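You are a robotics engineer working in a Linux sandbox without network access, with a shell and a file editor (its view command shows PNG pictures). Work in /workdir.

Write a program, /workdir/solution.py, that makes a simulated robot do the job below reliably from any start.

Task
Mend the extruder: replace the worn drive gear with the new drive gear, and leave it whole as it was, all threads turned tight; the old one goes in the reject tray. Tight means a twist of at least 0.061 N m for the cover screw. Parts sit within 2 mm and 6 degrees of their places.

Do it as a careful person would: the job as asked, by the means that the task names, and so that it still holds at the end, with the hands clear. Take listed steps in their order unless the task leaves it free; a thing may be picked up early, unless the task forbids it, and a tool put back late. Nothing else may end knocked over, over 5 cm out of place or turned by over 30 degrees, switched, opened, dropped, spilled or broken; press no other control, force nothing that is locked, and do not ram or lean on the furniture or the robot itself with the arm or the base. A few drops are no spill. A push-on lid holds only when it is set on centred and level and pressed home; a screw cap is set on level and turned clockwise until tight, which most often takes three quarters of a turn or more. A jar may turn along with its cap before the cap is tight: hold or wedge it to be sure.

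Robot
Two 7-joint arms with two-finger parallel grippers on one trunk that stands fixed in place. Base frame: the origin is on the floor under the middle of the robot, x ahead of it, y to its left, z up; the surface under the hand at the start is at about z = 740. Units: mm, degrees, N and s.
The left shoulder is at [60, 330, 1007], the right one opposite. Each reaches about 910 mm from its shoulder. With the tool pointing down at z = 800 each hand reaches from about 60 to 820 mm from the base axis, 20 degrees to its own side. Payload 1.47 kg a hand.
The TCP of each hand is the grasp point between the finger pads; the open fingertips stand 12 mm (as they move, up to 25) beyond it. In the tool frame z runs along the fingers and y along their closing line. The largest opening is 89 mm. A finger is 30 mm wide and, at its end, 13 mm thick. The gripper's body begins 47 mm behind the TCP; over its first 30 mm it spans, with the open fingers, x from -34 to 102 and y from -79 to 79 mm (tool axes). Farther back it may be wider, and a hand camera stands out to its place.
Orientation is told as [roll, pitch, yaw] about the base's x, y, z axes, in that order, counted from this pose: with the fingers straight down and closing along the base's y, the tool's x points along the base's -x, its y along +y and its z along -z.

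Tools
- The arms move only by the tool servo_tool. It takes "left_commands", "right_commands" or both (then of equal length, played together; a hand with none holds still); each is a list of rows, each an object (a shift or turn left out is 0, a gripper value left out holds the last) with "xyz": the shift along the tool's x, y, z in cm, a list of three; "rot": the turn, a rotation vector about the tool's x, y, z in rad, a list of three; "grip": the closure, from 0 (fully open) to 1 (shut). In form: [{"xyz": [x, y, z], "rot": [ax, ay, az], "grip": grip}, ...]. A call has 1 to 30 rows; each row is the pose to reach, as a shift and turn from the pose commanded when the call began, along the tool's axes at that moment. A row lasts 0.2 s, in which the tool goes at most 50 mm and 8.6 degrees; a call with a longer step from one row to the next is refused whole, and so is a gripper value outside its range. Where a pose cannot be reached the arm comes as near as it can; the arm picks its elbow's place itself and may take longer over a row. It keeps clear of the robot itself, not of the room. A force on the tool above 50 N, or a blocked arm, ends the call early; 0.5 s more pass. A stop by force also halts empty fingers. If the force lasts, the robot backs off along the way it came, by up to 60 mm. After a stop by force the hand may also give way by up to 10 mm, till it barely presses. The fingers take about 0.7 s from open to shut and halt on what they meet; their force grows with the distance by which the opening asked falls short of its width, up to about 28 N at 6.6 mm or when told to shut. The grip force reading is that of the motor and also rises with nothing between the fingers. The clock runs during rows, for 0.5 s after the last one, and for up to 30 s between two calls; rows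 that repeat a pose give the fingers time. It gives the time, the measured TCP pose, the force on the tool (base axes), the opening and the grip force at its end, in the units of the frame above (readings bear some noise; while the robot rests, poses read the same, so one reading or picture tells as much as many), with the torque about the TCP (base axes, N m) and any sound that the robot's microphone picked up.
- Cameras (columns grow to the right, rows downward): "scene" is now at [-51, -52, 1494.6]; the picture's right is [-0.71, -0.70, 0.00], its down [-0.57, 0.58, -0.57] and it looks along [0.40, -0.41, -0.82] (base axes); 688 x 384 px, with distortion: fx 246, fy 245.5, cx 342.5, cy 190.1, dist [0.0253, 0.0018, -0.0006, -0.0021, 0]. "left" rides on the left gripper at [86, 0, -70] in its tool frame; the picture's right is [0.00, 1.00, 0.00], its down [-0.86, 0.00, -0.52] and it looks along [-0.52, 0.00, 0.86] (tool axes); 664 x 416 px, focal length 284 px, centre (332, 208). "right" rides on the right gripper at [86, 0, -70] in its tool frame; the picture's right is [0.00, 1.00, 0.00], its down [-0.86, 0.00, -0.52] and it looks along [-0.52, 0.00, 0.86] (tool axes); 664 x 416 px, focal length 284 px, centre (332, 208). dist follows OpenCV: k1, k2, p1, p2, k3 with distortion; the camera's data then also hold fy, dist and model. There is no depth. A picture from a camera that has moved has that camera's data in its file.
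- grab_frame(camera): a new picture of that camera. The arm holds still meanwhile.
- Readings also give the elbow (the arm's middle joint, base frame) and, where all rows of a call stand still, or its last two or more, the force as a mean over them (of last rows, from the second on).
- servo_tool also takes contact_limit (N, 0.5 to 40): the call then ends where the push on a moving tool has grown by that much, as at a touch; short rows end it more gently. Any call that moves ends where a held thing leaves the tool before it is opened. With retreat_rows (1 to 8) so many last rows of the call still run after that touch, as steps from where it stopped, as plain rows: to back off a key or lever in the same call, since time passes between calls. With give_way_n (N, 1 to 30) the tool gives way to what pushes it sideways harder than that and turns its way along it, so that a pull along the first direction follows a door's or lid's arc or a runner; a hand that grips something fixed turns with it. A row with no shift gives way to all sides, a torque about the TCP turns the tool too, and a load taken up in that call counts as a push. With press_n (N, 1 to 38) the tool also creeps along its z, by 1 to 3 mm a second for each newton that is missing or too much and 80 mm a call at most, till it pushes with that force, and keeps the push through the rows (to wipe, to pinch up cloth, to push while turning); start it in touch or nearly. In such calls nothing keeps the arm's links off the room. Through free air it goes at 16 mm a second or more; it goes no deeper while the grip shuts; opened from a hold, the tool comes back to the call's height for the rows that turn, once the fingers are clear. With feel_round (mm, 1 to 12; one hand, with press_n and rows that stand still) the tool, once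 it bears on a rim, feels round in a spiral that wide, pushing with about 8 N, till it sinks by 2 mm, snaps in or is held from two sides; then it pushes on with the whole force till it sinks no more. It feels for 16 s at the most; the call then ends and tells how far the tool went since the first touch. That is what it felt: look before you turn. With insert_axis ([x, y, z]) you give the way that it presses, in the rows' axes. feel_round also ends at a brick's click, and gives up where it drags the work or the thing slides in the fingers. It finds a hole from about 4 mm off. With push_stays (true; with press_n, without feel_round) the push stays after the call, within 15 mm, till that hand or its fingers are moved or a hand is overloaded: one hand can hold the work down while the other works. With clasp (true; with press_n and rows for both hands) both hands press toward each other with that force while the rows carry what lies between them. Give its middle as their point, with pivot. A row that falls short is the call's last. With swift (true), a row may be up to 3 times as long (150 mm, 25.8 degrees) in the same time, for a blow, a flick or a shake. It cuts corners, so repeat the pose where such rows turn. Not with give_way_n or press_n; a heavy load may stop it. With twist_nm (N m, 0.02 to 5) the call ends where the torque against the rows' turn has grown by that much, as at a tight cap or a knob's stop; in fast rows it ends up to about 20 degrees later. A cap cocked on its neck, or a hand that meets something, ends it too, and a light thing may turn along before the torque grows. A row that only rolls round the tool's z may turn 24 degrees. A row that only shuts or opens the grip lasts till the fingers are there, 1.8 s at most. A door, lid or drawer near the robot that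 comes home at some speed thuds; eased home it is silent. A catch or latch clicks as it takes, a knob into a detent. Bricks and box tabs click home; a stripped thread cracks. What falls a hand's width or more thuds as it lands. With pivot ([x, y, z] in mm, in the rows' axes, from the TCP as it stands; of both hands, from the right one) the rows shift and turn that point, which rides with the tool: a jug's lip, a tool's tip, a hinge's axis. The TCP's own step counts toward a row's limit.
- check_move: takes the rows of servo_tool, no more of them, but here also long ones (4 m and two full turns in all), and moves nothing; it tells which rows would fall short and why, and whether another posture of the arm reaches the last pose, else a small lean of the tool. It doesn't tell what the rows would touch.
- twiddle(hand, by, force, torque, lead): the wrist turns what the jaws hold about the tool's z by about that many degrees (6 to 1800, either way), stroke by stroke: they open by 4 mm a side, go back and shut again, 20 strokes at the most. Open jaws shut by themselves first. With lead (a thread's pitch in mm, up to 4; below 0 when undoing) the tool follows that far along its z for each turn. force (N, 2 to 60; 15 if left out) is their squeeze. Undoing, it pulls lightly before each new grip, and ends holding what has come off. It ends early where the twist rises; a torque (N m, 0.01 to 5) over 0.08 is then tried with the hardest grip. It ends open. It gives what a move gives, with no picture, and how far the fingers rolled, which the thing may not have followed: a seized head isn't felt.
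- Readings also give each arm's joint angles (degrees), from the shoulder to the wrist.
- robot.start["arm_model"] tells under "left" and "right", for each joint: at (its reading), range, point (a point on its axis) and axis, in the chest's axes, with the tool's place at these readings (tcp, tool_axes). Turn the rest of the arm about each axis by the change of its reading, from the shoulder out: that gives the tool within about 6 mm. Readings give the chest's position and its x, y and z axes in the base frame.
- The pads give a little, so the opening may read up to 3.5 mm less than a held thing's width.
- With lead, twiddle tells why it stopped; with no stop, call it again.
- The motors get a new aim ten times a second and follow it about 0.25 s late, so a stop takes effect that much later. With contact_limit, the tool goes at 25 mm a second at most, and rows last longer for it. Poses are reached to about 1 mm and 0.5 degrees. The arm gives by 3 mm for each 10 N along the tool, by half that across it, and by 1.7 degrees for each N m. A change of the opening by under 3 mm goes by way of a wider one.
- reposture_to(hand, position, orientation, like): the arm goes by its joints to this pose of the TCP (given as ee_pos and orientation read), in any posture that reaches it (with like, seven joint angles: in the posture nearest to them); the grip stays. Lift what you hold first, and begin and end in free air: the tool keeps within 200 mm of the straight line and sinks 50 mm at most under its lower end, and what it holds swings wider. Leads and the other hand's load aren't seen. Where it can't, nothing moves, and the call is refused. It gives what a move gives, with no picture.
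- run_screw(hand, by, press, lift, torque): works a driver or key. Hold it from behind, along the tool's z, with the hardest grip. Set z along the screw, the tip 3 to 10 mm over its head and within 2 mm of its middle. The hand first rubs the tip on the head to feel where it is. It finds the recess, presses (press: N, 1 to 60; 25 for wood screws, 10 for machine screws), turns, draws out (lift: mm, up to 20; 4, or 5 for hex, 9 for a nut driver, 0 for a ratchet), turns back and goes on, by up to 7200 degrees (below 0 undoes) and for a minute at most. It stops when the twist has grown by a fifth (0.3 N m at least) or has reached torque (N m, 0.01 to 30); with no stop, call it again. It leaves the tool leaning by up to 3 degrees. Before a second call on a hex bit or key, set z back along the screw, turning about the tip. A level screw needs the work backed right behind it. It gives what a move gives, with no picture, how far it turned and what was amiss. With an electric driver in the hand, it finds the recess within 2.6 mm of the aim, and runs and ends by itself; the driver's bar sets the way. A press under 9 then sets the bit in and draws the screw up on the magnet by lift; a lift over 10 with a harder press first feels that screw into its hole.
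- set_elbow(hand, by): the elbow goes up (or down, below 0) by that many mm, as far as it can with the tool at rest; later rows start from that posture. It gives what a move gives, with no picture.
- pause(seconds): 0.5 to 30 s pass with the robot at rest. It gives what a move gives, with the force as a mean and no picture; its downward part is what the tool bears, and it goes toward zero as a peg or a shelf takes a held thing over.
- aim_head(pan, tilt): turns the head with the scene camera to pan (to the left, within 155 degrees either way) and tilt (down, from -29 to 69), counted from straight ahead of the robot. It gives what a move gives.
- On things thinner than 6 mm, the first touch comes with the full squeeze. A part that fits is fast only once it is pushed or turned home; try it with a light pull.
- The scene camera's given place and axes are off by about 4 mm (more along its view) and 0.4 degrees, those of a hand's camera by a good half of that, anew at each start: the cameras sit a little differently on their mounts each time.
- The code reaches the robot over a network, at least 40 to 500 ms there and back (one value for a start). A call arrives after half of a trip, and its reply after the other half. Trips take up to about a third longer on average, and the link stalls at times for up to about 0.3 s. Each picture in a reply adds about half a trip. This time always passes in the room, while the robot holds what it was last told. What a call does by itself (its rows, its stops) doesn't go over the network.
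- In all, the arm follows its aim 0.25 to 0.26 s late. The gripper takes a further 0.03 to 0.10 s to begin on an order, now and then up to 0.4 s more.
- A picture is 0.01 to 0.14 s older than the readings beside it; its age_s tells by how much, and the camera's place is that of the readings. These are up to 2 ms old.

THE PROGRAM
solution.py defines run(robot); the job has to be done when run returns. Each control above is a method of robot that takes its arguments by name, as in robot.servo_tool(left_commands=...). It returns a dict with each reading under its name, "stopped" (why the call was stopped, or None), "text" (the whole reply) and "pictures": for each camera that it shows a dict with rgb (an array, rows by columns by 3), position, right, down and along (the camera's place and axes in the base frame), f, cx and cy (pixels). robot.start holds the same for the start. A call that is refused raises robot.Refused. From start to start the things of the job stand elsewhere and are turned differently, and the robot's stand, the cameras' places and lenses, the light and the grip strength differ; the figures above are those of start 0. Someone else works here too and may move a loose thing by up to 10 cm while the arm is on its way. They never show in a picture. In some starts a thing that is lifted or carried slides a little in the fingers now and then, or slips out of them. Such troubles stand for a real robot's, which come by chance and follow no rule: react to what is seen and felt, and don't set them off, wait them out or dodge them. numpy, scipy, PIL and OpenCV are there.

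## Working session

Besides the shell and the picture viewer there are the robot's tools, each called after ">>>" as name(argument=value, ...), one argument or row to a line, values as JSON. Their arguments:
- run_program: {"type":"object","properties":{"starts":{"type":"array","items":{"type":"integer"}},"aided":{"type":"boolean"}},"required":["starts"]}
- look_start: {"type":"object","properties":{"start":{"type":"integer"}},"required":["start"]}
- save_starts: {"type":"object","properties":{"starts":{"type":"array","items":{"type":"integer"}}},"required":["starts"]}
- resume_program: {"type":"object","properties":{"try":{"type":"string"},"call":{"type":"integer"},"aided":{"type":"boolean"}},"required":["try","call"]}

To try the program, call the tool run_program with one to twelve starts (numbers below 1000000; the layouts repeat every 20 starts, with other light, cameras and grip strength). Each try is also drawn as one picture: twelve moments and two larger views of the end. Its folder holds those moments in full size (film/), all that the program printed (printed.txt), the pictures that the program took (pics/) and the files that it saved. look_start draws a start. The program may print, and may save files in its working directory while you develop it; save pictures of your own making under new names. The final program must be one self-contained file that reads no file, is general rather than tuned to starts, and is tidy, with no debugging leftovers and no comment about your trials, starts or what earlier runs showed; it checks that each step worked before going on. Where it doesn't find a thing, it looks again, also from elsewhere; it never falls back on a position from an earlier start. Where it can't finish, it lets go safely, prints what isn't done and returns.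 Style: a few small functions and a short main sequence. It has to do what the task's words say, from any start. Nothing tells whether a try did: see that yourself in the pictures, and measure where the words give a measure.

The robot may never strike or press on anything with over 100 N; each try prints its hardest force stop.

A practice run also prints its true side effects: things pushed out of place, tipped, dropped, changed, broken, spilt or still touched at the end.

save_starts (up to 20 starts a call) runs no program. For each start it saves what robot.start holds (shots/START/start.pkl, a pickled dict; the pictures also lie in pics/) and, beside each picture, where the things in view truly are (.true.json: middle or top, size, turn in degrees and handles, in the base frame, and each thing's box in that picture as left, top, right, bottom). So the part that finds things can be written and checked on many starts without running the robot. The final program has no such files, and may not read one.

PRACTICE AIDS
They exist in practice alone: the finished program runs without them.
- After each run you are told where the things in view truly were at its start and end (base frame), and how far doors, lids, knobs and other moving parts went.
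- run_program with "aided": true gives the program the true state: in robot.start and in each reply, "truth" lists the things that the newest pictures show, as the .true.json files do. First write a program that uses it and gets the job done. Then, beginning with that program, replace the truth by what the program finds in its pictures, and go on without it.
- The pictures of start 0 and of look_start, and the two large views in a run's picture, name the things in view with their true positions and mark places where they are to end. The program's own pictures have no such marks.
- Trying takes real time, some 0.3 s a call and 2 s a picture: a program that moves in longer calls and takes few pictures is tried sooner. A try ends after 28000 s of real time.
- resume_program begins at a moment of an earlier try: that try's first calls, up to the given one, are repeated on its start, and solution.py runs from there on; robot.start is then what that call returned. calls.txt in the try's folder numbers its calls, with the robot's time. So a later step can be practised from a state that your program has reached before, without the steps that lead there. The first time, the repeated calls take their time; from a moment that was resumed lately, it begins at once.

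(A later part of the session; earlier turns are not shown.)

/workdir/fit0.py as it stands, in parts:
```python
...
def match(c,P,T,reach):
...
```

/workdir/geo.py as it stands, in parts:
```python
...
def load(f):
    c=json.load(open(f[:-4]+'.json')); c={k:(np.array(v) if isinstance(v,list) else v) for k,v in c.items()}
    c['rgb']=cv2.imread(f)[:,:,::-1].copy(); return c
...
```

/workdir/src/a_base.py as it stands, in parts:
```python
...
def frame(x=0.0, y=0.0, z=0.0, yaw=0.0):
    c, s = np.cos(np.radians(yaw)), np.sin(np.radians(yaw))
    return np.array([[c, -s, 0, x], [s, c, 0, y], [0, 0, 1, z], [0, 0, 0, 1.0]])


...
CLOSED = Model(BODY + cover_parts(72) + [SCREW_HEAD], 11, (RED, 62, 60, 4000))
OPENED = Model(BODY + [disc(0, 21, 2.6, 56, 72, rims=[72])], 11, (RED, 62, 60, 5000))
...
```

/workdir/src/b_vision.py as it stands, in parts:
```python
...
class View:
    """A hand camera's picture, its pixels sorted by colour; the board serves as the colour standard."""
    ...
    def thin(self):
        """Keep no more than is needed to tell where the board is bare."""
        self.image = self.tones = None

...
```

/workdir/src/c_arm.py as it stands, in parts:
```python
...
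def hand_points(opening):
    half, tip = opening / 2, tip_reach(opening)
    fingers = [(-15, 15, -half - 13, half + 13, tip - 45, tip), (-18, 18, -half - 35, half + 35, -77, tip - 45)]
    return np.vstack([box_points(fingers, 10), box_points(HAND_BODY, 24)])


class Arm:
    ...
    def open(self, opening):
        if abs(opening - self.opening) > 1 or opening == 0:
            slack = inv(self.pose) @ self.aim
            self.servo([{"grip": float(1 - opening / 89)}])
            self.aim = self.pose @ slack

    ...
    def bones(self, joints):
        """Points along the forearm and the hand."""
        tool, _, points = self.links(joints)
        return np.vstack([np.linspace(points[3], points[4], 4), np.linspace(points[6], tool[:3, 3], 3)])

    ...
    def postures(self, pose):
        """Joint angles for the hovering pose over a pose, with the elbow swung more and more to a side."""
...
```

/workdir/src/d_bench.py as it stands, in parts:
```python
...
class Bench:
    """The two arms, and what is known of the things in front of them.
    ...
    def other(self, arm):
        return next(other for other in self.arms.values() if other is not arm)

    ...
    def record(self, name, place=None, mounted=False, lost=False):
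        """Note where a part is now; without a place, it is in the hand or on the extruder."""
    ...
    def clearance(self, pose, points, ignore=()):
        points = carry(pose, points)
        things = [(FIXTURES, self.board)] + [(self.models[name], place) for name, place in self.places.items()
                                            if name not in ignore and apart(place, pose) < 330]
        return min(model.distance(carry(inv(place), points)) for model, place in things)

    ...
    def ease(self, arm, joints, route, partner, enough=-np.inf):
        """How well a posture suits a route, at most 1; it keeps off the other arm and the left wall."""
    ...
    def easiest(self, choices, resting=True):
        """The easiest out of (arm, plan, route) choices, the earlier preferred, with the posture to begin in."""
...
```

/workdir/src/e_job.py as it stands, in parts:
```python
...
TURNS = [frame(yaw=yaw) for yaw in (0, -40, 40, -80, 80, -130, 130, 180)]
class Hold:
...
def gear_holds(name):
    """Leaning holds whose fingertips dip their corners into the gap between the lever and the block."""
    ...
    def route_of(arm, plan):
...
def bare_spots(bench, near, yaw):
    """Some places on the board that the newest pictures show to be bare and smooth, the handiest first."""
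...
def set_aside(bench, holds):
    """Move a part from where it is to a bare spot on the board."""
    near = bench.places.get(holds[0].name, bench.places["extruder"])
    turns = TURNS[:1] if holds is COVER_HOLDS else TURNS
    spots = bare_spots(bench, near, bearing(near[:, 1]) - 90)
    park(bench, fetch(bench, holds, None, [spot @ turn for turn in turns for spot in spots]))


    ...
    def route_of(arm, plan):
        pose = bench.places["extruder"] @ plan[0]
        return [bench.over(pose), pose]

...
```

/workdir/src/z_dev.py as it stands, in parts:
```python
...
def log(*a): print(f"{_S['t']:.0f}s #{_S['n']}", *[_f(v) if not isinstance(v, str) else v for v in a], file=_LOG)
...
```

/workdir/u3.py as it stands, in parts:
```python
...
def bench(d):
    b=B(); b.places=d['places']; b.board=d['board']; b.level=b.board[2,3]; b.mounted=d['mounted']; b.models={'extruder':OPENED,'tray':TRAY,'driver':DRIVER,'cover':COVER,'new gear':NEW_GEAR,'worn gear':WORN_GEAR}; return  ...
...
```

>>> run_program(
  starts=[60,61,62,63,64,65,66,67],
  aided=true,
)

```text
start 60: the program ran to its end; ended at 703 s after 209 calls; force stops 0; side effects: none; picture: runs/033_start60/film.png
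truly, at the start (base frame, mm): extruder middle [323.0, -150.0, 786.0], turned -37.0 degrees; extruder cover middle [324.0, -148.0, 824.0], turned -37.0 degrees; new drive gear middle [447.0, -142.0, 755.0], turned -79.0 degrees; reject top [464.0, -318.0, 752.0], turned -91.0 degrees; extruder kit board middle [388.0, -117.0, 770.0], turned -91.0 degrees; hex screwdriver middle [324.0, -306.0, 809.0], turned -91.0 degrees; extruder leaflet middle [713.0, -151.0, 873.0], turned -99.0 degrees; reject tray middle [464.0, -318.0, 759.0], turned -91.0 degrees
truly, at the end (base frame, mm): extruder middle [323.0, -149.0, 786.0], turned -36.0 degrees; extruder cover middle [390.0, -33.0, 752.0], turned -36.0 degrees; new drive gear middle [295.0, -128.0, 767.0], turned -100.0 degrees; cover screw middle [401.0, -18.0, 758.0], turned 143.0 degrees; worn drive gear middle [465.0, -319.0, 759.0], turned 3.0 degrees; reject top [464.0, -318.0, 752.0], turned -91.0 degrees; extruder kit board middle [388.0, -117.0, 770.0], turned -91.0 degrees; hex screwdriver middle [324.0, -306.0, 809.0], turned -91.0 degrees; reject tray middle [464.0, -318.0, 759.0], turned -91.0 degrees; extruder leaflet middle [713.0, -151.0, 873.0], turned -99.0 degrees
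Not done (no arm has a clear way there): fitting the new gear
snags 8

start 61: the program ran to its end; ended at 681 s after 276 calls; force stops 0; side effects: none; picture: runs/033_start61/film.png
truly, at the start (base frame, mm): extruder middle [448.0, 126.0, 786.0], turned -104.0 degrees; extruder cover middle [449.0, 125.0, 824.0], turned -104.0 degrees; new drive gear middle [371.0, 27.0, 755.0], turned 11.0 degrees; cover screw middle [468.0, 121.0, 823.0], turned -104.0 degrees; reject top [512.0, -108.0, 752.0], turned -90.0 degrees; hex screwdriver middle [372.0, -98.0, 809.0], turned -90.0 degrees; reject tray middle [512.0, -108.0, 759.0], turned -90.0 degrees; extruder kit board middle [432.0, 92.0, 770.0], turned -90.0 degrees; extruder leaflet middle [742.0, 79.0, 873.0], turned -86.0 degrees
truly, at the end (base frame, mm): extruder middle [449.0, 125.0, 786.0], turned -105.0 degrees; extruder cover middle [411.0, 317.0, 752.0], turned -104.0 degrees; new drive gear middle [444.0, 109.0, 811.0], turned -8.0 degrees; cover screw middle [430.0, 313.0, 758.0], turned 17.0 degrees; worn drive gear middle [512.0, -108.0, 759.0], turned -104.0 degrees; reject top [512.0, -108.0, 752.0], turned -90.0 degrees; extruder kit board middle [432.0, 92.0, 770.0], turned -90.0 degrees; hex screwdriver middle [372.0, -98.0, 809.0], turned -90.0 degrees; reject tray middle [512.0, -108.0, 759.0], turned -90.0 degrees; extruder leaflet middle [742.0, 79.0, 873.0], turned -86.0 degrees
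Not done (the fingertips have not found the shaft): fitting the new gear
snags 8

start 62: the program ran to its end; ended at 1274 s after 552 calls; force stops 0; side effects: none; picture: runs/033_start62/film.png
truly, at the start (base frame, mm): extruder middle [437.0, 26.0, 786.0], turned -64.0 degrees; extruder cover middle [439.0, 26.0, 824.0], turned -64.0 degrees; new drive gear middle [253.0, 117.0, 755.0], turned 148.0 degrees; cover screw middle [456.0, 35.0, 823.0], turned -64.0 degrees; reject top [465.0, -171.0, 752.0], turned -91.0 degrees; hex screwdriver middle [325.0, -159.0, 809.0], turned -91.0 degrees; reject tray middle [465.0, -171.0, 759.0], turned -91.0 degrees; extruder kit board middle [387.0, 30.0, 770.0], turned -91.0 degrees; extruder leaflet middle [679.0, 24.0, 873.0], turned -90.0 degrees
truly, at the end (base frame, mm): extruder middle [438.0, 26.0, 786.0], turned -64.0 degrees; extruder cover middle [363.0, 147.0, 752.0], turned -64.0 degrees; new drive gear middle [433.0, 41.0, 811.0], turned 172.0 degrees; cover screw middle [381.0, 156.0, 758.0], turned -34.0 degrees; worn drive gear middle [468.0, -172.0, 759.0], turned -64.0 degrees; reject top [465.0, -171.0, 752.0], turned -91.0 degrees; extruder kit board middle [387.0, 30.0, 770.0], turned -91.0 degrees; hex screwdriver middle [325.0, -159.0, 809.0], turned -91.0 degrees; reject tray middle [465.0, -171.0, 759.0], turned -91.0 degrees; extruder leaflet middle [679.0, 24.0, 873.0], turned -90.0 degrees
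Not done (the fingertips have not found the shaft): fitting the new gear
snags 9

start 63: the program ran to its end; ended at 1065 s after 434 calls; force stops 0; side effects: none; picture: runs/033_start63/film.png
truly, at the start (base frame, mm): extruder middle [468.0, -54.0, 786.0], turned -106.0 degrees; extruder cover middle [469.0, -54.0, 824.0], turned -106.0 degrees; new drive gear middle [340.0, -147.0, 755.0], turned 67.0 degrees; cover screw middle [488.0, -60.0, 823.0], turned -106.0 degrees; reject top [507.0, -294.0, 752.0], turned -90.0 degrees; extruder kit board middle [427.0, -95.0, 770.0], turned -90.0 degrees; hex screwdriver middle [367.0, -285.0, 809.0], turned -90.0 degrees; extruder leaflet middle [737.0, -24.0, 873.0], turned -97.0 degrees; reject tray middle [507.0, -294.0, 759.0], turned -90.0 degrees
truly, at the end (base frame, mm): extruder middle [468.0, -54.0, 786.0], turned -106.0 degrees; extruder cover middle [418.0, 132.0, 752.0], turned -106.0 degrees; new drive gear middle [433.0, -44.0, 767.0], turned -80.0 degrees; cover screw middle [436.0, 126.0, 758.0], turned 53.0 degrees; worn drive gear middle [508.0, -293.0, 759.0], turned -106.0 degrees; reject top [507.0, -294.0, 752.0], turned -90.0 degrees; extruder kit board middle [427.0, -95.0, 770.0], turned -90.0 degrees; hex screwdriver middle [367.0, -285.0, 809.0], turned -90.0 degrees; reject tray middle [507.0, -294.0, 759.0], turned -90.0 degrees; extruder leaflet middle [737.0, -24.0, 873.0], turned -97.0 degrees
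wrong new gear
Not done (no arm has a clear way there): fitting the new gear
snags 8

start 64: the program ran to its end; ended at 894 s after 279 calls; force stops 0; side effects: none; picture: runs/033_start64/film.png
truly, at the start (base frame, mm): extruder middle [462.0, 119.0, 786.0], turned -133.0 degrees; extruder cover middle [463.0, 118.0, 824.0], turned -133.0 degrees; new drive gear middle [337.0, 152.0, 755.0], turned -93.0 degrees; cover screw middle [477.0, 104.0, 823.0], turned -133.0 degrees; reject top [473.0, -112.0, 752.0], turned -93.0 degrees; hex screwdriver middle [333.0, -96.0, 809.0], turned -93.0 degrees; reject tray middle [473.0, -112.0, 759.0], turned -93.0 degrees; extruder leaflet middle [730.0, 111.0, 873.0], turned -88.0 degrees; extruder kit board middle [402.0, 91.0, 770.0], turned -93.0 degrees
truly, at the end (base frame, mm): extruder middle [462.0, 118.0, 786.0], turned -133.0 degrees; extruder cover middle [321.0, 33.0, 752.0], turned -133.0 degrees; new drive gear middle [426.0, 81.0, 767.0], turned 47.0 degrees; cover screw middle [335.0, 20.0, 758.0], turned 18.0 degrees; worn drive gear middle [473.0, -112.0, 759.0], turned -133.0 degrees; reject top [473.0, -112.0, 752.0], turned -93.0 degrees; extruder kit board middle [402.0, 91.0, 770.0], turned -93.0 degrees; hex screwdriver middle [333.0, -96.0, 809.0], turned -93.0 degrees; reject tray middle [473.0, -112.0, 759.0], turned -93.0 degrees; extruder leaflet middle [730.0, 111.0, 873.0], turned -88.0 degrees
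Not done (no arm has a clear way there): fitting the new gear
snags 8

start 65: the program ran to its end; ended at 788 s after 325 calls; force stops 0; side effects: none; picture: runs/033_start65/film.png
truly, at the start (base frame, mm): extruder middle [415.0, -64.0, 786.0], turned -77.0 degrees; extruder cover middle [417.0, -64.0, 824.0], turned -77.0 degrees; new drive gear middle [322.0, -78.0, 755.0], turned -111.0 degrees; cover screw middle [436.0, -59.0, 823.0], turned -77.0 degrees; reject top [522.0, -232.0, 752.0], turned -89.0 degrees; hex screwdriver middle [382.0, -224.0, 809.0], turned -89.0 degrees; extruder kit board middle [440.0, -33.0, 770.0], turned -89.0 degrees; reject tray middle [522.0, -232.0, 759.0], turned -89.0 degrees; extruder leaflet middle [759.0, -101.0, 873.0], turned -82.0 degrees
truly, at the end (base frame, mm): extruder middle [416.0, -64.0, 786.0], turned -78.0 degrees; extruder cover middle [392.0, 74.0, 752.0], turned -77.0 degrees; new drive gear middle [414.0, -51.0, 811.0], turned -55.0 degrees; cover screw middle [412.0, 79.0, 758.0], turned 102.0 degrees; worn drive gear middle [526.0, -233.0, 759.0], turned -116.0 degrees; reject top [522.0, -232.0, 752.0], turned -89.0 degrees; hex screwdriver middle [382.0, -224.0, 809.0], turned -89.0 degrees; extruder kit board middle [440.0, -33.0, 770.0], turned -89.0 degrees; reject tray middle [522.0, -232.0, 759.0], turned -89.0 degrees; extruder leaflet middle [759.0, -101.0, 873.0], turned -82.0 degrees
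Not done (the fingertips have not found the shaft): fitting the new gear
snags 8

start 66: the program ran to its end; ended at 899 s after 341 calls; force stops 0; side effects: none; picture: runs/033_start66/film.png
truly, at the start (base frame, mm): extruder middle [461.0, 42.0, 787.0], turned -94.0 degrees; extruder cover middle [462.0, 42.0, 825.0], turned -94.0 degrees; new drive gear middle [339.0, 104.0, 755.0], turned -58.0 degrees; cover screw middle [482.0, 40.0, 824.0], turned -94.0 degrees; reject top [469.0, -83.0, 752.0], turned 1.0 degrees; hex screwdriver middle [373.0, -257.0, 809.0], turned -92.0 degrees; reject tray middle [469.0, -83.0, 759.0], turned 1.0 degrees; extruder kit board middle [438.0, -69.0, 770.0], turned -92.0 degrees
truly, at the end (base frame, mm): extruder middle [462.0, 42.0, 787.0], turned -96.0 degrees; extruder cover middle [345.0, 15.0, 752.0], turned -94.0 degrees; new drive gear middle [538.0, -350.0, 756.0], turned 127.0 degrees; cover screw middle [363.0, 12.0, 759.0], turned 16.0 degrees; worn drive gear middle [468.0, -80.0, 759.0], turned -96.0 degrees; reject top [469.0, -83.0, 752.0], turned 1.0 degrees; hex screwdriver middle [373.0, -257.0, 809.0], turned -92.0 degrees; reject tray middle [469.0, -83.0, 759.0], turned 1.0 degrees; extruder kit board middle [438.0, -69.0, 770.0], turned -92.0 degrees; extruder leaflet middle [785.0, -86.0, 873.0], turned -77.0 degrees
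Not done (the new gear is not between the fingers): fitting the new gear
snags 8

start 67: the program ran to its end; ended at 604 s after 211 calls; force stops 0; side effects: ex gear is still touched; picture: runs/033_start67/film.png
truly, at the start (base frame, mm): extruder middle [327.0, 82.0, 786.0], turned -94.0 degrees; extruder cover middle [328.0, 82.0, 824.0], turned -94.0 degrees; new drive gear middle [306.0, 369.0, 755.0], turned 15.0 degrees; cover screw middle [348.0, 81.0, 823.0], turned -94.0 degrees; reject top [455.0, 199.0, 752.0], turned 74.0 degrees; hex screwdriver middle [335.0, -21.0, 809.0], turned -91.0 degrees; extruder kit board middle [399.0, 168.0, 770.0], turned -91.0 degrees; reject tray middle [455.0, 199.0, 759.0], turned 74.0 degrees; extruder leaflet middle [717.0, 169.0, 873.0], turned -99.0 degrees
truly, at the end (base frame, mm): extruder middle [327.0, 82.0, 786.0], turned -94.0 degrees; extruder cover middle [474.0, -36.0, 752.0], turned -94.0 degrees; new drive gear middle [367.0, 278.0, 793.0], turned -64.0 degrees; cover screw middle [493.0, -37.0, 758.0], turned 36.0 degrees; worn drive gear middle [454.0, 198.0, 759.0], turned -135.0 degrees; reject top [455.0, 199.0, 752.0], turned 74.0 degrees; reject tray middle [455.0, 199.0, 759.0], turned 74.0 degrees; extruder kit board middle [399.0, 168.0, 770.0], turned -91.0 degrees; hex screwdriver middle [335.0, -21.0, 809.0], turned -91.0 degrees; extruder leaflet middle [717.0, 169.0, 873.0], turned -99.0 degrees
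Not done (the left arm was stopped: it fell short): fitting the new gear
snags 11
```

```bash
cd /workdir; cat > S <<'EOF'
#!/bin/sh
# S run [n]: summary of faults
grep -E "FAULT|SNAG|SEEK|ORACLE|sweep|set_aside|seat_load|snap|CRASH" runs/$1/log.txt | sed 's/   */ /g; s/\.0,/,/g; s/\.0\]/]/g; s/ ([0-9.]*)$//; s/stopped in row//; s/; the commanded.*//; s/ -> None//; s/^[0-9]*s //' | grep -v "left the tool" | uniq -f1 | head -${2:-12} | cut -c1-${W:-110}
EOF
chmod +x S; for s in 60 61 62 63 64 65 66 67; do echo "== $s"; ./S 033_start$s 11; done
```

```text
== 60
#67 set_aside
#127 FAULT new gear [ 1.1 31.7 99.6 0. 0.1]
#139 SEEK ok [376.7 -78.3 748.6 0. 3.3] T[376, -79, 755]-77.0/0
#157 FAULT new gear [-35.4 0.1 97.3 0.2 0.1]
#169 SEEK ok [ 295.3 -128.2 760.4 0. 2.4] T[295, -128, 767]-100.0/0
#169 SNAG no arm has a clear way there
#177 SEEK ok [ 294.1 -127.5 760.2 0. 2.5] T[295, -128, 767]-100.0/0
#177 SNAG no arm has a clear way there
#185 SEEK ok [ 294.8 -127.9 759.3 0. 0.5] T[295, -128, 767]-100.0/0
#185 SNAG no arm has a clear way there
#193 SEEK ok [ 294.8 -127.7 760.4 0. 0. ] T[295, -128, 767]-100.0/0
== 61
#81 set_aside
#125 FAULT new gear [16.6 -1.8 97.2 -0. 0.2]
#137 SEEK ok [444.9 111.2 803.8 0. 3.5] T[444, 109, 811]-8.0/0
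#147 SNAG the fingertips have not found the shaft
#157 SEEK ok [444.7 110.5 803.7 0. 0.6] T[444, 109, 811]-8.0/0
#167 SNAG the fingertips have not found the shaft
#177 SEEK ok [444.7 110.5 803.6 0. 0.4] T[444, 109, 811]-8.0/0
#187 SNAG the fingertips have not found the shaft
#197 SEEK ok [444.9 110.1 804.1 0. 0.8] T[444, 109, 811]-8.0/0
#208 SNAG the fingertips have not found the shaft
#218 SEEK ok [444.8 110.3 804.5 0. 0.5] T[444, 109, 811]-8.0/0
== 62
#41 SNAG the right arm has refused: it found no way there; nothing moved
#65 set_aside
#129 FAULT new gear [-26.4 0.5 99.2 0. 0.4]
#149 SEEK ok [341. 36.6 755. -6.2 89.5] T[348, 35, 756]-105.0/90
#174 set_aside
#190 SEEK ok [ 332. -256.8 752.3 39.9 85.6] T[337, -252, 756]-142.0/90
#190 SNAG no arm has a clear way there
#206 SEEK ok [ 340.9 -258.1 755.3 -54.9 -86.1] T[337, -252, 756]-142.0/90
#235 set_aside
#243 SEEK ok [462.9 233.8 755.6 225.9 -89.4] T[468, 239, 756]-45.0/90
#262 set_aside
== 63
#69 set_aside
#137 FAULT new gear [32.8 1. 97.8 -0.2 1.1]
#157 SEEK ok [ 478.3 -155. 754.8 103.9 89.7] T[476, -148, 756]19.0/90
#178 set_aside
#194 SEEK ok [ 365.3 -165.6 755.1 147.4 88.8] T[358, -163, 756]-112.0/90
#216 set_aside
#232 SEEK ok [345.5 -2. 753.6 77.1 89.6] T[347, 4, 756]164.0/90
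#263 SEEK ok [340.1 -24.2 747. 0. 1.9] T[340, -24, 755]-162.0/180
#286 SEEK ok [346.8 -23.2 746.7 0. 1.4] T[346, -24, 755]-136.0/180
#302 FAULT new gear [ 0.8 -36.1 101.2 0.1 0.5]
#330 SEEK ok [433.7 -43.9 758.7 -0. 0.5] T[433, -44, 767]-80.0/180
== 64
#66 set_aside
#146 SEEK ok [399.7 81.6 754.6 139.1 89.6] T[395, 86, 756]-43.0/90
#168 set_aside
#184 SEEK ok [440.1 350.1 753.9 -48.7 -89.8] T[435, 355, 756]38.0/90
#207 set_aside
#227 FAULT new gear [49.9 0.2 98.8 0. 0.3]
#239 SEEK ok [426.6 80.2 758. 0. 0.5] T[426, 81, 767]47.0/0
#239 SNAG no arm has a clear way there
#247 SEEK ok [426.3 80.2 759.5 0. 0.5] T[426, 81, 767]47.0/0
#247 SNAG no arm has a clear way there
#255 SEEK ok [426.1 80.8 758.7 0. 2. ] T[426, 81, 767]47.0/0
== 65
#70 set_aside
#118 FAULT new gear [-12.6 0.7 101.7 0. 0.1]
#130 SEEK ok [413.9 -53.1 804. 0. 3.1] T[414, -54, 811]-54.0/0
#142 SNAG the fingertips have not found the shaft
#152 SEEK ok [414.9 -53.2 804. -0. 1.8] T[414, -54, 811]-54.0/0
#169 sweep_off
#177 SEEK ok [414.1 -50.5 803.7 -0. 2. ] T[414, -51, 811]-55.0/0
#190 SNAG the fingertips have not found the shaft
#200 SEEK ok [413.6 -50.7 803.3 0. 1.2] T[414, -51, 811]-55.0/0
#212 SNAG the fingertips have not found the shaft
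#222 SEEK ok [414.2 -51.1 803.7 0. 1.3] T[414, -51, 811]-55.0/0
== 66
#67 set_aside
#112 FAULT new gear [ -0.8 -8.2 103.1 0.2 0.1]
#132 SEEK ok [472.2 84.5 768.3 73.2 88. ] T[475, 91, 770]-26.0/91
#156 set_aside
#165 SEEK ok [ 516.9 -292.1 754.2 -34. -89.6] T[512, -288, 756]57.0/90
#165 SNAG no arm has a clear way there
#182 SEEK ok [ 516.9 -292. 754.6 142.7 90. ] T[512, -288, 756]57.0/90
#182 SNAG no arm has a clear way there
#198 SEEK ok [ 508.5 -293.6 756.6 238.2 -79.6] T[512, -288, 756]57.0/90
#219 set_aside
#235 SEEK ok [ 440.1 -335.3 753.9 143.5 88.4] T[435, -332, 756]58.0/90
== 67
#67 set_aside
#130 FAULT new gear [-53.9 -11.1 102.6 41.8 0.1]
#142 SEEK ok [320.3 135.2 760.1 0. 1. ] T[319, 136, 767]-49.0/0
#159 FAULT new gear [-64.7 -4.6 95.5 79. 0.1]
#171 SEEK ok [329.2 177.9 754. 82.2 89.2] T[329, 185, 756]-5.0/90
#187 SNAG the left arm was stopped: it fell short
```

```bash
cd /workdir && W=135 ./L 033_start64 "===== mount" 16 | tail -11 | grep -v swing; echo; W=135 ./L 033_start64 "#146 SEEK" 12; echo; W=135 ./L 033_start61 "#137 SEEK" 8 | tail -4;  W=135 ./L 033_start65 "#152 SEEK" 11 | tail -6; echo; W=135 ./L 033_start67 "#171 SEEK" 14
```

```text
371s #105 track extruder -> 5.92 [ 464.3 119.6 747.4 -132.9 0. ] T[462, 118, 786]-133.0/0
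381s #109 track extruder -> 5.61 [ 459.9 116.5 747.4 -133.1 0. ] T[462, 118, 786]-133.0/0
388s #113 track extruder -> 5.35 [ 464.2 113.7 747.4 -133.3 0. ] T[462, 118, 786]-133.0/0
388s #113 calibrate -> None left [1.14, -4.39, -3.01, -0.12, 0.01, -0.04] [ 462.2 118.1 747.1 -133.1 0. ] T[462, 118, 786]-133.0/0
397s #117 track new gear -> 3.56 [ 336.9 152.5 747.1 -132.8 0. ] T[337, 152, 755]-93.0/0
402s #121 track new gear -> 0.49 [ 337.1 152. 747.1 -132.8 0. ] T[337, 152, 755]-93.0/0
407s #123 feel -> 0.00 [335.4 149.5 781.9 57.2 30. ] [335.5 149.2 782.6 57.2 30. ]
412s #126 pick_up new gear -> None [ -0. 3.2 35.3 -90. 30. ] -0.10

461s #146 SEEK ok [399.7 81.6 754.6 139.1 89.6] T[395, 86, 756]-43.0/90
461s #146 retrieve_gear new gear -> None
471s #149 swing -> None left [388.7 80.6 907.1 48.1 0. ] [ 37. -13. -0. 111. 0. 82. 85.] [ 36. -7. 1. 135. 0. 52. 85.]
480s #155 feel -> 0.00 [388.7 80.6 774.1 48.1 0. ] [388.7 80.3 772.9 48.1 0.1]
486s #158 pick_up new gear -> None [-18.3 8.1 7.5 -45. 45. ] -0.30
498s #164 > {'cl': 3} left [440.1, 348.9, 773.7] F [-1.1, -0.8, 0] w 15.50 el 325 11 (left hand): touch
498s #164 feel -> 6.20 [439.6 348.2 767.4 128.1 0. ] [440.3 348.5 773.6 128. 0.2]
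498s #164 lower -> 0.20
504s #168 set_aside -> None
513s #171 swing -> None left [384.7 351.3 907.1 -86.2 0. ] [ -4. -30. -0. 125. 0. 84. -90.] [ -4. -25. 0. 151. 0. 54. -90.]
523s #175 swing -> None left [384.7 351.3 907.1 93.8 15. ] [ -0. -29. 6. 125. -12. 86. 99.] [ -3. -22. 7. 150. -14. 55. 106.]
523s #176 examine new gear -> ([439.6 349.7 752.9 123.9 89.6] 0.49) T[435, 355, 756]38.0/90

427s #147 feel -> 0.00 [447. 139.5 842.2 166.1 22. ] [446.3 139.8 842.5 165.9 22.1]
427s #147 SNAG the fingertips have not found the shaft
430s #149 let_go -> None
438s #152 swing -> None right [412. 73.1 907.6 -11.1 15. ] [ 53. 4. 2. 95. -14. 75. 69.] [ 49. 12. 4. 114. -19. 49. 76.]
453s #164 feel -> 1.62 [418.3 -76. 842.7 192.1 30. ] [418.2 -75.6 844.3 192.2 30. ]
456s #166 > {'cl': 5} right [417, -68.2, 846.8] F [-0.2, 0.6, 2.7] w 0.00 el -311 5 (right hand): touch
460s #169 sweep_off -> None
470s #172 swing -> None right [375.4 -84.2 907.8 -22.1 15. ] [ 41. -21. 4. 121. -13. 74. 70.] [ 35. -13. 8. 143. -17. 44. 77.]
478s #176 swing -> None right [375.4 -84.2 907.8 127.9 30. ] [ 31. -12. -9. 113. 27. 87. -109.] [ 33. -3. -9. 133. 33. 62. -123.]
478s #177 examine new gear -> ([414.1 -50.5 803.7 -0. 2. ] 0.71) T[414, -51, 811]-55.0/0

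522s #171 SEEK ok [329.2 177.9 754. 82.2 89.2] T[329, 185, 756]-5.0/90
522s #171 retrieve_gear new gear -> None
538s #174 swing -> None left [337.9 184.6 907.6 174.3 0. ] [ 54. -34. -18. 126. -10. 86. -147.] [ 53. -29. -24. 152. -14. 56. -146.]
552s #182 feel -> 0.00 [337.9 184.6 774.6 174.3 0. ] [335.7 185.3 775.2 174.1 0.2]
558s #185 pick_up new gear -> None [-19.7 -5.8 7.5 45. 45. ] -0.90
562s #187 SNAG the left arm was stopped: it fell short
567s #190 SNAG the left arm was stopped: it fell short
572s #193 SNAG the left arm was stopped: it fell short
579s #196 SNAG the left arm was stopped: it fell short
584s #199 SNAG the left arm was stopped: it fell short
589s #202 SNAG the left arm was stopped: it fell short
589s #202 ===== let_go
594s #205 SNAG the left arm was stopped: it fell short
599s #208 SNAG the left arm was stopped: it fell short
```

```bash
cd /workdir && cat > slips.py <<'EOF'
import glob,re
for f in sorted(glob.glob('runs/0*/log.txt')):
    last=None; fault=False
    for l in open(f):
        m=re.match(r'(\d+)s #(\d+) (.*)',l)
        if not m: continue
        t=int(m[1]); s=m[3]
        if re.match(r'feel',s) and not (last and last[2]): last=[t,s,False]
        if s.startswith('pick_up'): last=[last[0],s[:20],True]; fault=False
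        if s.startswith('FAULT'): fault=True
        if s.startswith(('lower','seat_load','let_go')) and last: last[2]=False
        if s.startswith('SNAG') and ('left the tool' in s or 'not between' in s) and not fault and last:
            print(f[5:-8],t,'dt',t-last[0],last[1][:18] if last[2] else '(early)',s[5:60]); fault=True
EOF
python slips.py
```

```text
025_start3 412 dt 7 (early) the right arm was stopped: stopped in row 6 (right hand
026_start13 301 dt 3 (early) the left arm was stopped: stopped in row 7 (left hand):
028_start13 422 dt 2 (early) the worn gear is not between the fingers
029_start21 358 dt 3 (early) the right arm was stopped: stopped in row 7 (right hand
029_start3 424 dt 3 pick_up new gear - the new gear is not between the fingers
031_start29 844 dt 8 pick_up new gear - the new gear is not between the fingers
031_start34 340 dt 8 pick_up cover -> N the right arm was stopped: stopped in row 3 (right hand
032_start55 296 dt 9 pick_up worn gear  the right arm was stopped: stopped in row 4 (right hand
033_start63 605 dt 8 pick_up new gear - the right arm was stopped: stopped in row 7 (right hand
033_start64 418 dt 11 pick_up new gear - the left arm was stopped: stopped in row 13 (left hand)
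033_start66 896 dt 1 (early) the new gear is not between the fingers
```

```bash
cd /workdir && sed -n '184,192p' runs/033_start67/calls.txt | cut -c1-260; ls runs/033_start67 | grep -v pkl; python - <<'EOF'
import pickle
s=pickle.load(open('/workdir/shots/0/start.pkl','rb')); print(list(s)); print(s['arm_model']['left']['range'])
EOF
grep -n "fell short" -B3 runs/033_start67/log.txt | head -8 | cut -c1-200
```

```text
184 555.8 s servo_tool
185 557.7 s servo_tool
186 559.1 s servo_tool
187 562.0 s servo_tool
188 564.5 s servo_tool
189 565.9 s servo_tool
190 566.9 s servo_tool
191 569.5 s servo_tool
192 570.9 s servo_tool
calls.txt
film
film.png
log.txt
pics
printed.txt
solution.py
state_let_go.st
state_lift_cover.st
state_mount_new_gear.st
state_scrap_worn_gear.st
state_survey.st
state_undo_screw.st
['stopped', 'text', 't', 'left_ee_pos', 'left_orientation', 'left_contact_force', 'left_moment', 'left_width', 'left_finger_force', 'left_joint angles', 'left_elbow', 'right_ee_pos', 'right_orientation', 'right_contact_force', 'right_moment', 'right_width', 'right_finger_force', 'right_joint angles', 'right_elbow', 'chest position', 'chest axes', 'head pan, tilt', 'pictures', 'arm_model']
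[[-175.0, 175.0], [-116.0, 118.0], [-175.0, 175.0], [-3.0, 181.0], [-175.0, 175.0], [-95.0, 178.0], [-175.0, 175.0]]
90-538s #174 swing -> None left [337.9 184.6 907.6 174.3   0. ] [  54.  -34.  -18.  126.  -10.   86. -147.] [  53.  -29.  -24.  152.  -14.   56. -146.] (15.2)
91-552s #182 feel -> 0.00 [337.9 184.6 774.6 174.3   0. ] [335.7 185.3 775.2 174.1   0.2] (3.0)
92-558s #185 pick_up new gear -> None [-19.7  -5.8   7.5  45.   45. ] -0.90 (26.6)
93:562s #187 SNAG the left arm was stopped: it fell short
94:567s #190 SNAG the left arm was stopped: it fell short
95:572s #193 SNAG the left arm was stopped: it fell short
96:579s #196 SNAG the left arm was stopped: it fell short
97:584s #199 SNAG the left arm was stopped: it fell short
```

```bash
cd /workdir && cat > restore.py <<'EOF'
def restore(bench, run, call):
    import glob
    for f in sorted(glob.glob(f'/workdir/runs/{run}/*.pkl')):
        if int(f.split('/')[-1][:3]) > call: break
        d = pickle.load(open(f, 'rb')); p = dict(d['pic']); p['rgb'] = cv2.imdecode(p['rgb'], 1)
        bench.views.append(View(p, d['mount'], d['opening'], d['board'])); bench.views[-1].thin()
        arm = bench.arm = bench.arms[d['side']]; arm.mount = d['mount']; arm.calibrated = not np.allclose(arm.mount, np.eye(4))
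    bench.board, bench.places, bench.mounted, bench.lettering, bench.lost = d['board'], d['places'], d['mounted'], d['lettering'], set()
    bench.models["extruder"] = CLOSED if "cover" in bench.mounted else OPENED
    return d
EOF
cat > offplan2.py <<'EOF'
exec(open('H.py').read()); exec(open('restore.py').read())
class R: start=pickle.load(open('shots/0/start.pkl','rb')); Refused=KeyError
class Done(Exception): pass
def mk(run,call):
    b=Bench(R); d=restore(b,run,call)
    for a in b.arms.values(): a.joints=next(a.postures(a.rest)); a.pose=a.rest
    return b,d
def begin(self,plans,route_of):
    t=time.time(); n=[0]
    def gen():
        for arm in self.arms.values():
            for plan in plans:
                r=route_of(arm,plan)
                if r: n[0]+=1; yield arm,plan,r
    try: arm,plan,route,j=self.easiest(gen())
    except Snag: raise Done(f'NONE plans {len(plans)} routes {n[0]} {time.time()-t:.0f}s')
    o=self.other(arm); raise Done(f'{arm.side} plans {len(plans)} routes {n[0]} ease {self.ease(arm,j,route,o.bones(o.joints)):.2f} lean {np.degrees(np.arcsin(route[1][2,0])):.0f} {time.time()-t:.0f}s')
Bench.begin=begin
if __name__=='__main__':
  for run,call in (('033_start64',239),('033_start60',169),('033_start63',330)):
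    b,d=mk(run,call); T=d['truth']['new drive gear']; b.record('new gear',frame(*T['centre'][:2],b.level+12),lost=True); b.retrying=True
    print(run,(inv(b.places['extruder'])@b.places['new gear'])[:3,3],len(bare_spots(b,b.places['new gear'],0)))
    try: set_aside(b,gear_holds('new gear'))
    except Done as e: print(e)
    for turn in TURNS: print([round(b.clearance(b.places['new gear']@turn@h.grip,hand_points(27),['new gear']),1) for h in gear_holds('new gear')],end='')
    print()
EOF
python offplan2.py | sed 's/np.float64//g'
```

```text
033_start64 [52.1 -1.  12. ] 5
NONE plans 1280 routes 0 15s
[(0.0), (0.0), (0.0), (0.0)][(0.0), (0.0), (0.0), (0.0)][(0.0), (0.0), (0.0), (0.0)][(0.0), (0.2), (0.0), (0.4)][(3.9), (0.0), (4.3), (0.0)][(0.0), (0.0), (0.0), (0.0)][(0.0), (0.0), (0.0), (0.0)][(0.0), (0.0), (0.0), (0.0)]
033_start60 [-34.8   0.2  12. ] 6
NONE plans 1536 routes 0 21s
[(0.0), (0.0), (0.0), (0.0)][(0.0), (0.0), (0.0), (0.0)][(0.0), (0.0), (0.0), (0.0)][(0.0), (0.0), (0.0), (0.0)][(0.0), (0.0), (0.0), (0.0)][(0.0), (0.0), (0.0), (0.0)][(0.0), (0.0), (0.0), (0.0)][(0.0), (0.0), (0.0), (0.0)]
033_start63 [  0.1 -37.7  12. ] 2
NONE plans 512 routes 0 6s
[(0.0), (0.0), (0.0), (0.0)][(0.0), (0.0), (0.0), (0.0)][(0.0), (0.0), (0.0), (0.0)][(0.0), (0.0), (0.0), (0.0)][(0.0), (0.0), (0.0), (0.0)][(0.0), (0.0), (0.0), (0.0)][(0.0), (0.0), (0.0), (0.0)][(0.0), (0.0), (0.0), (0.0)]
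```

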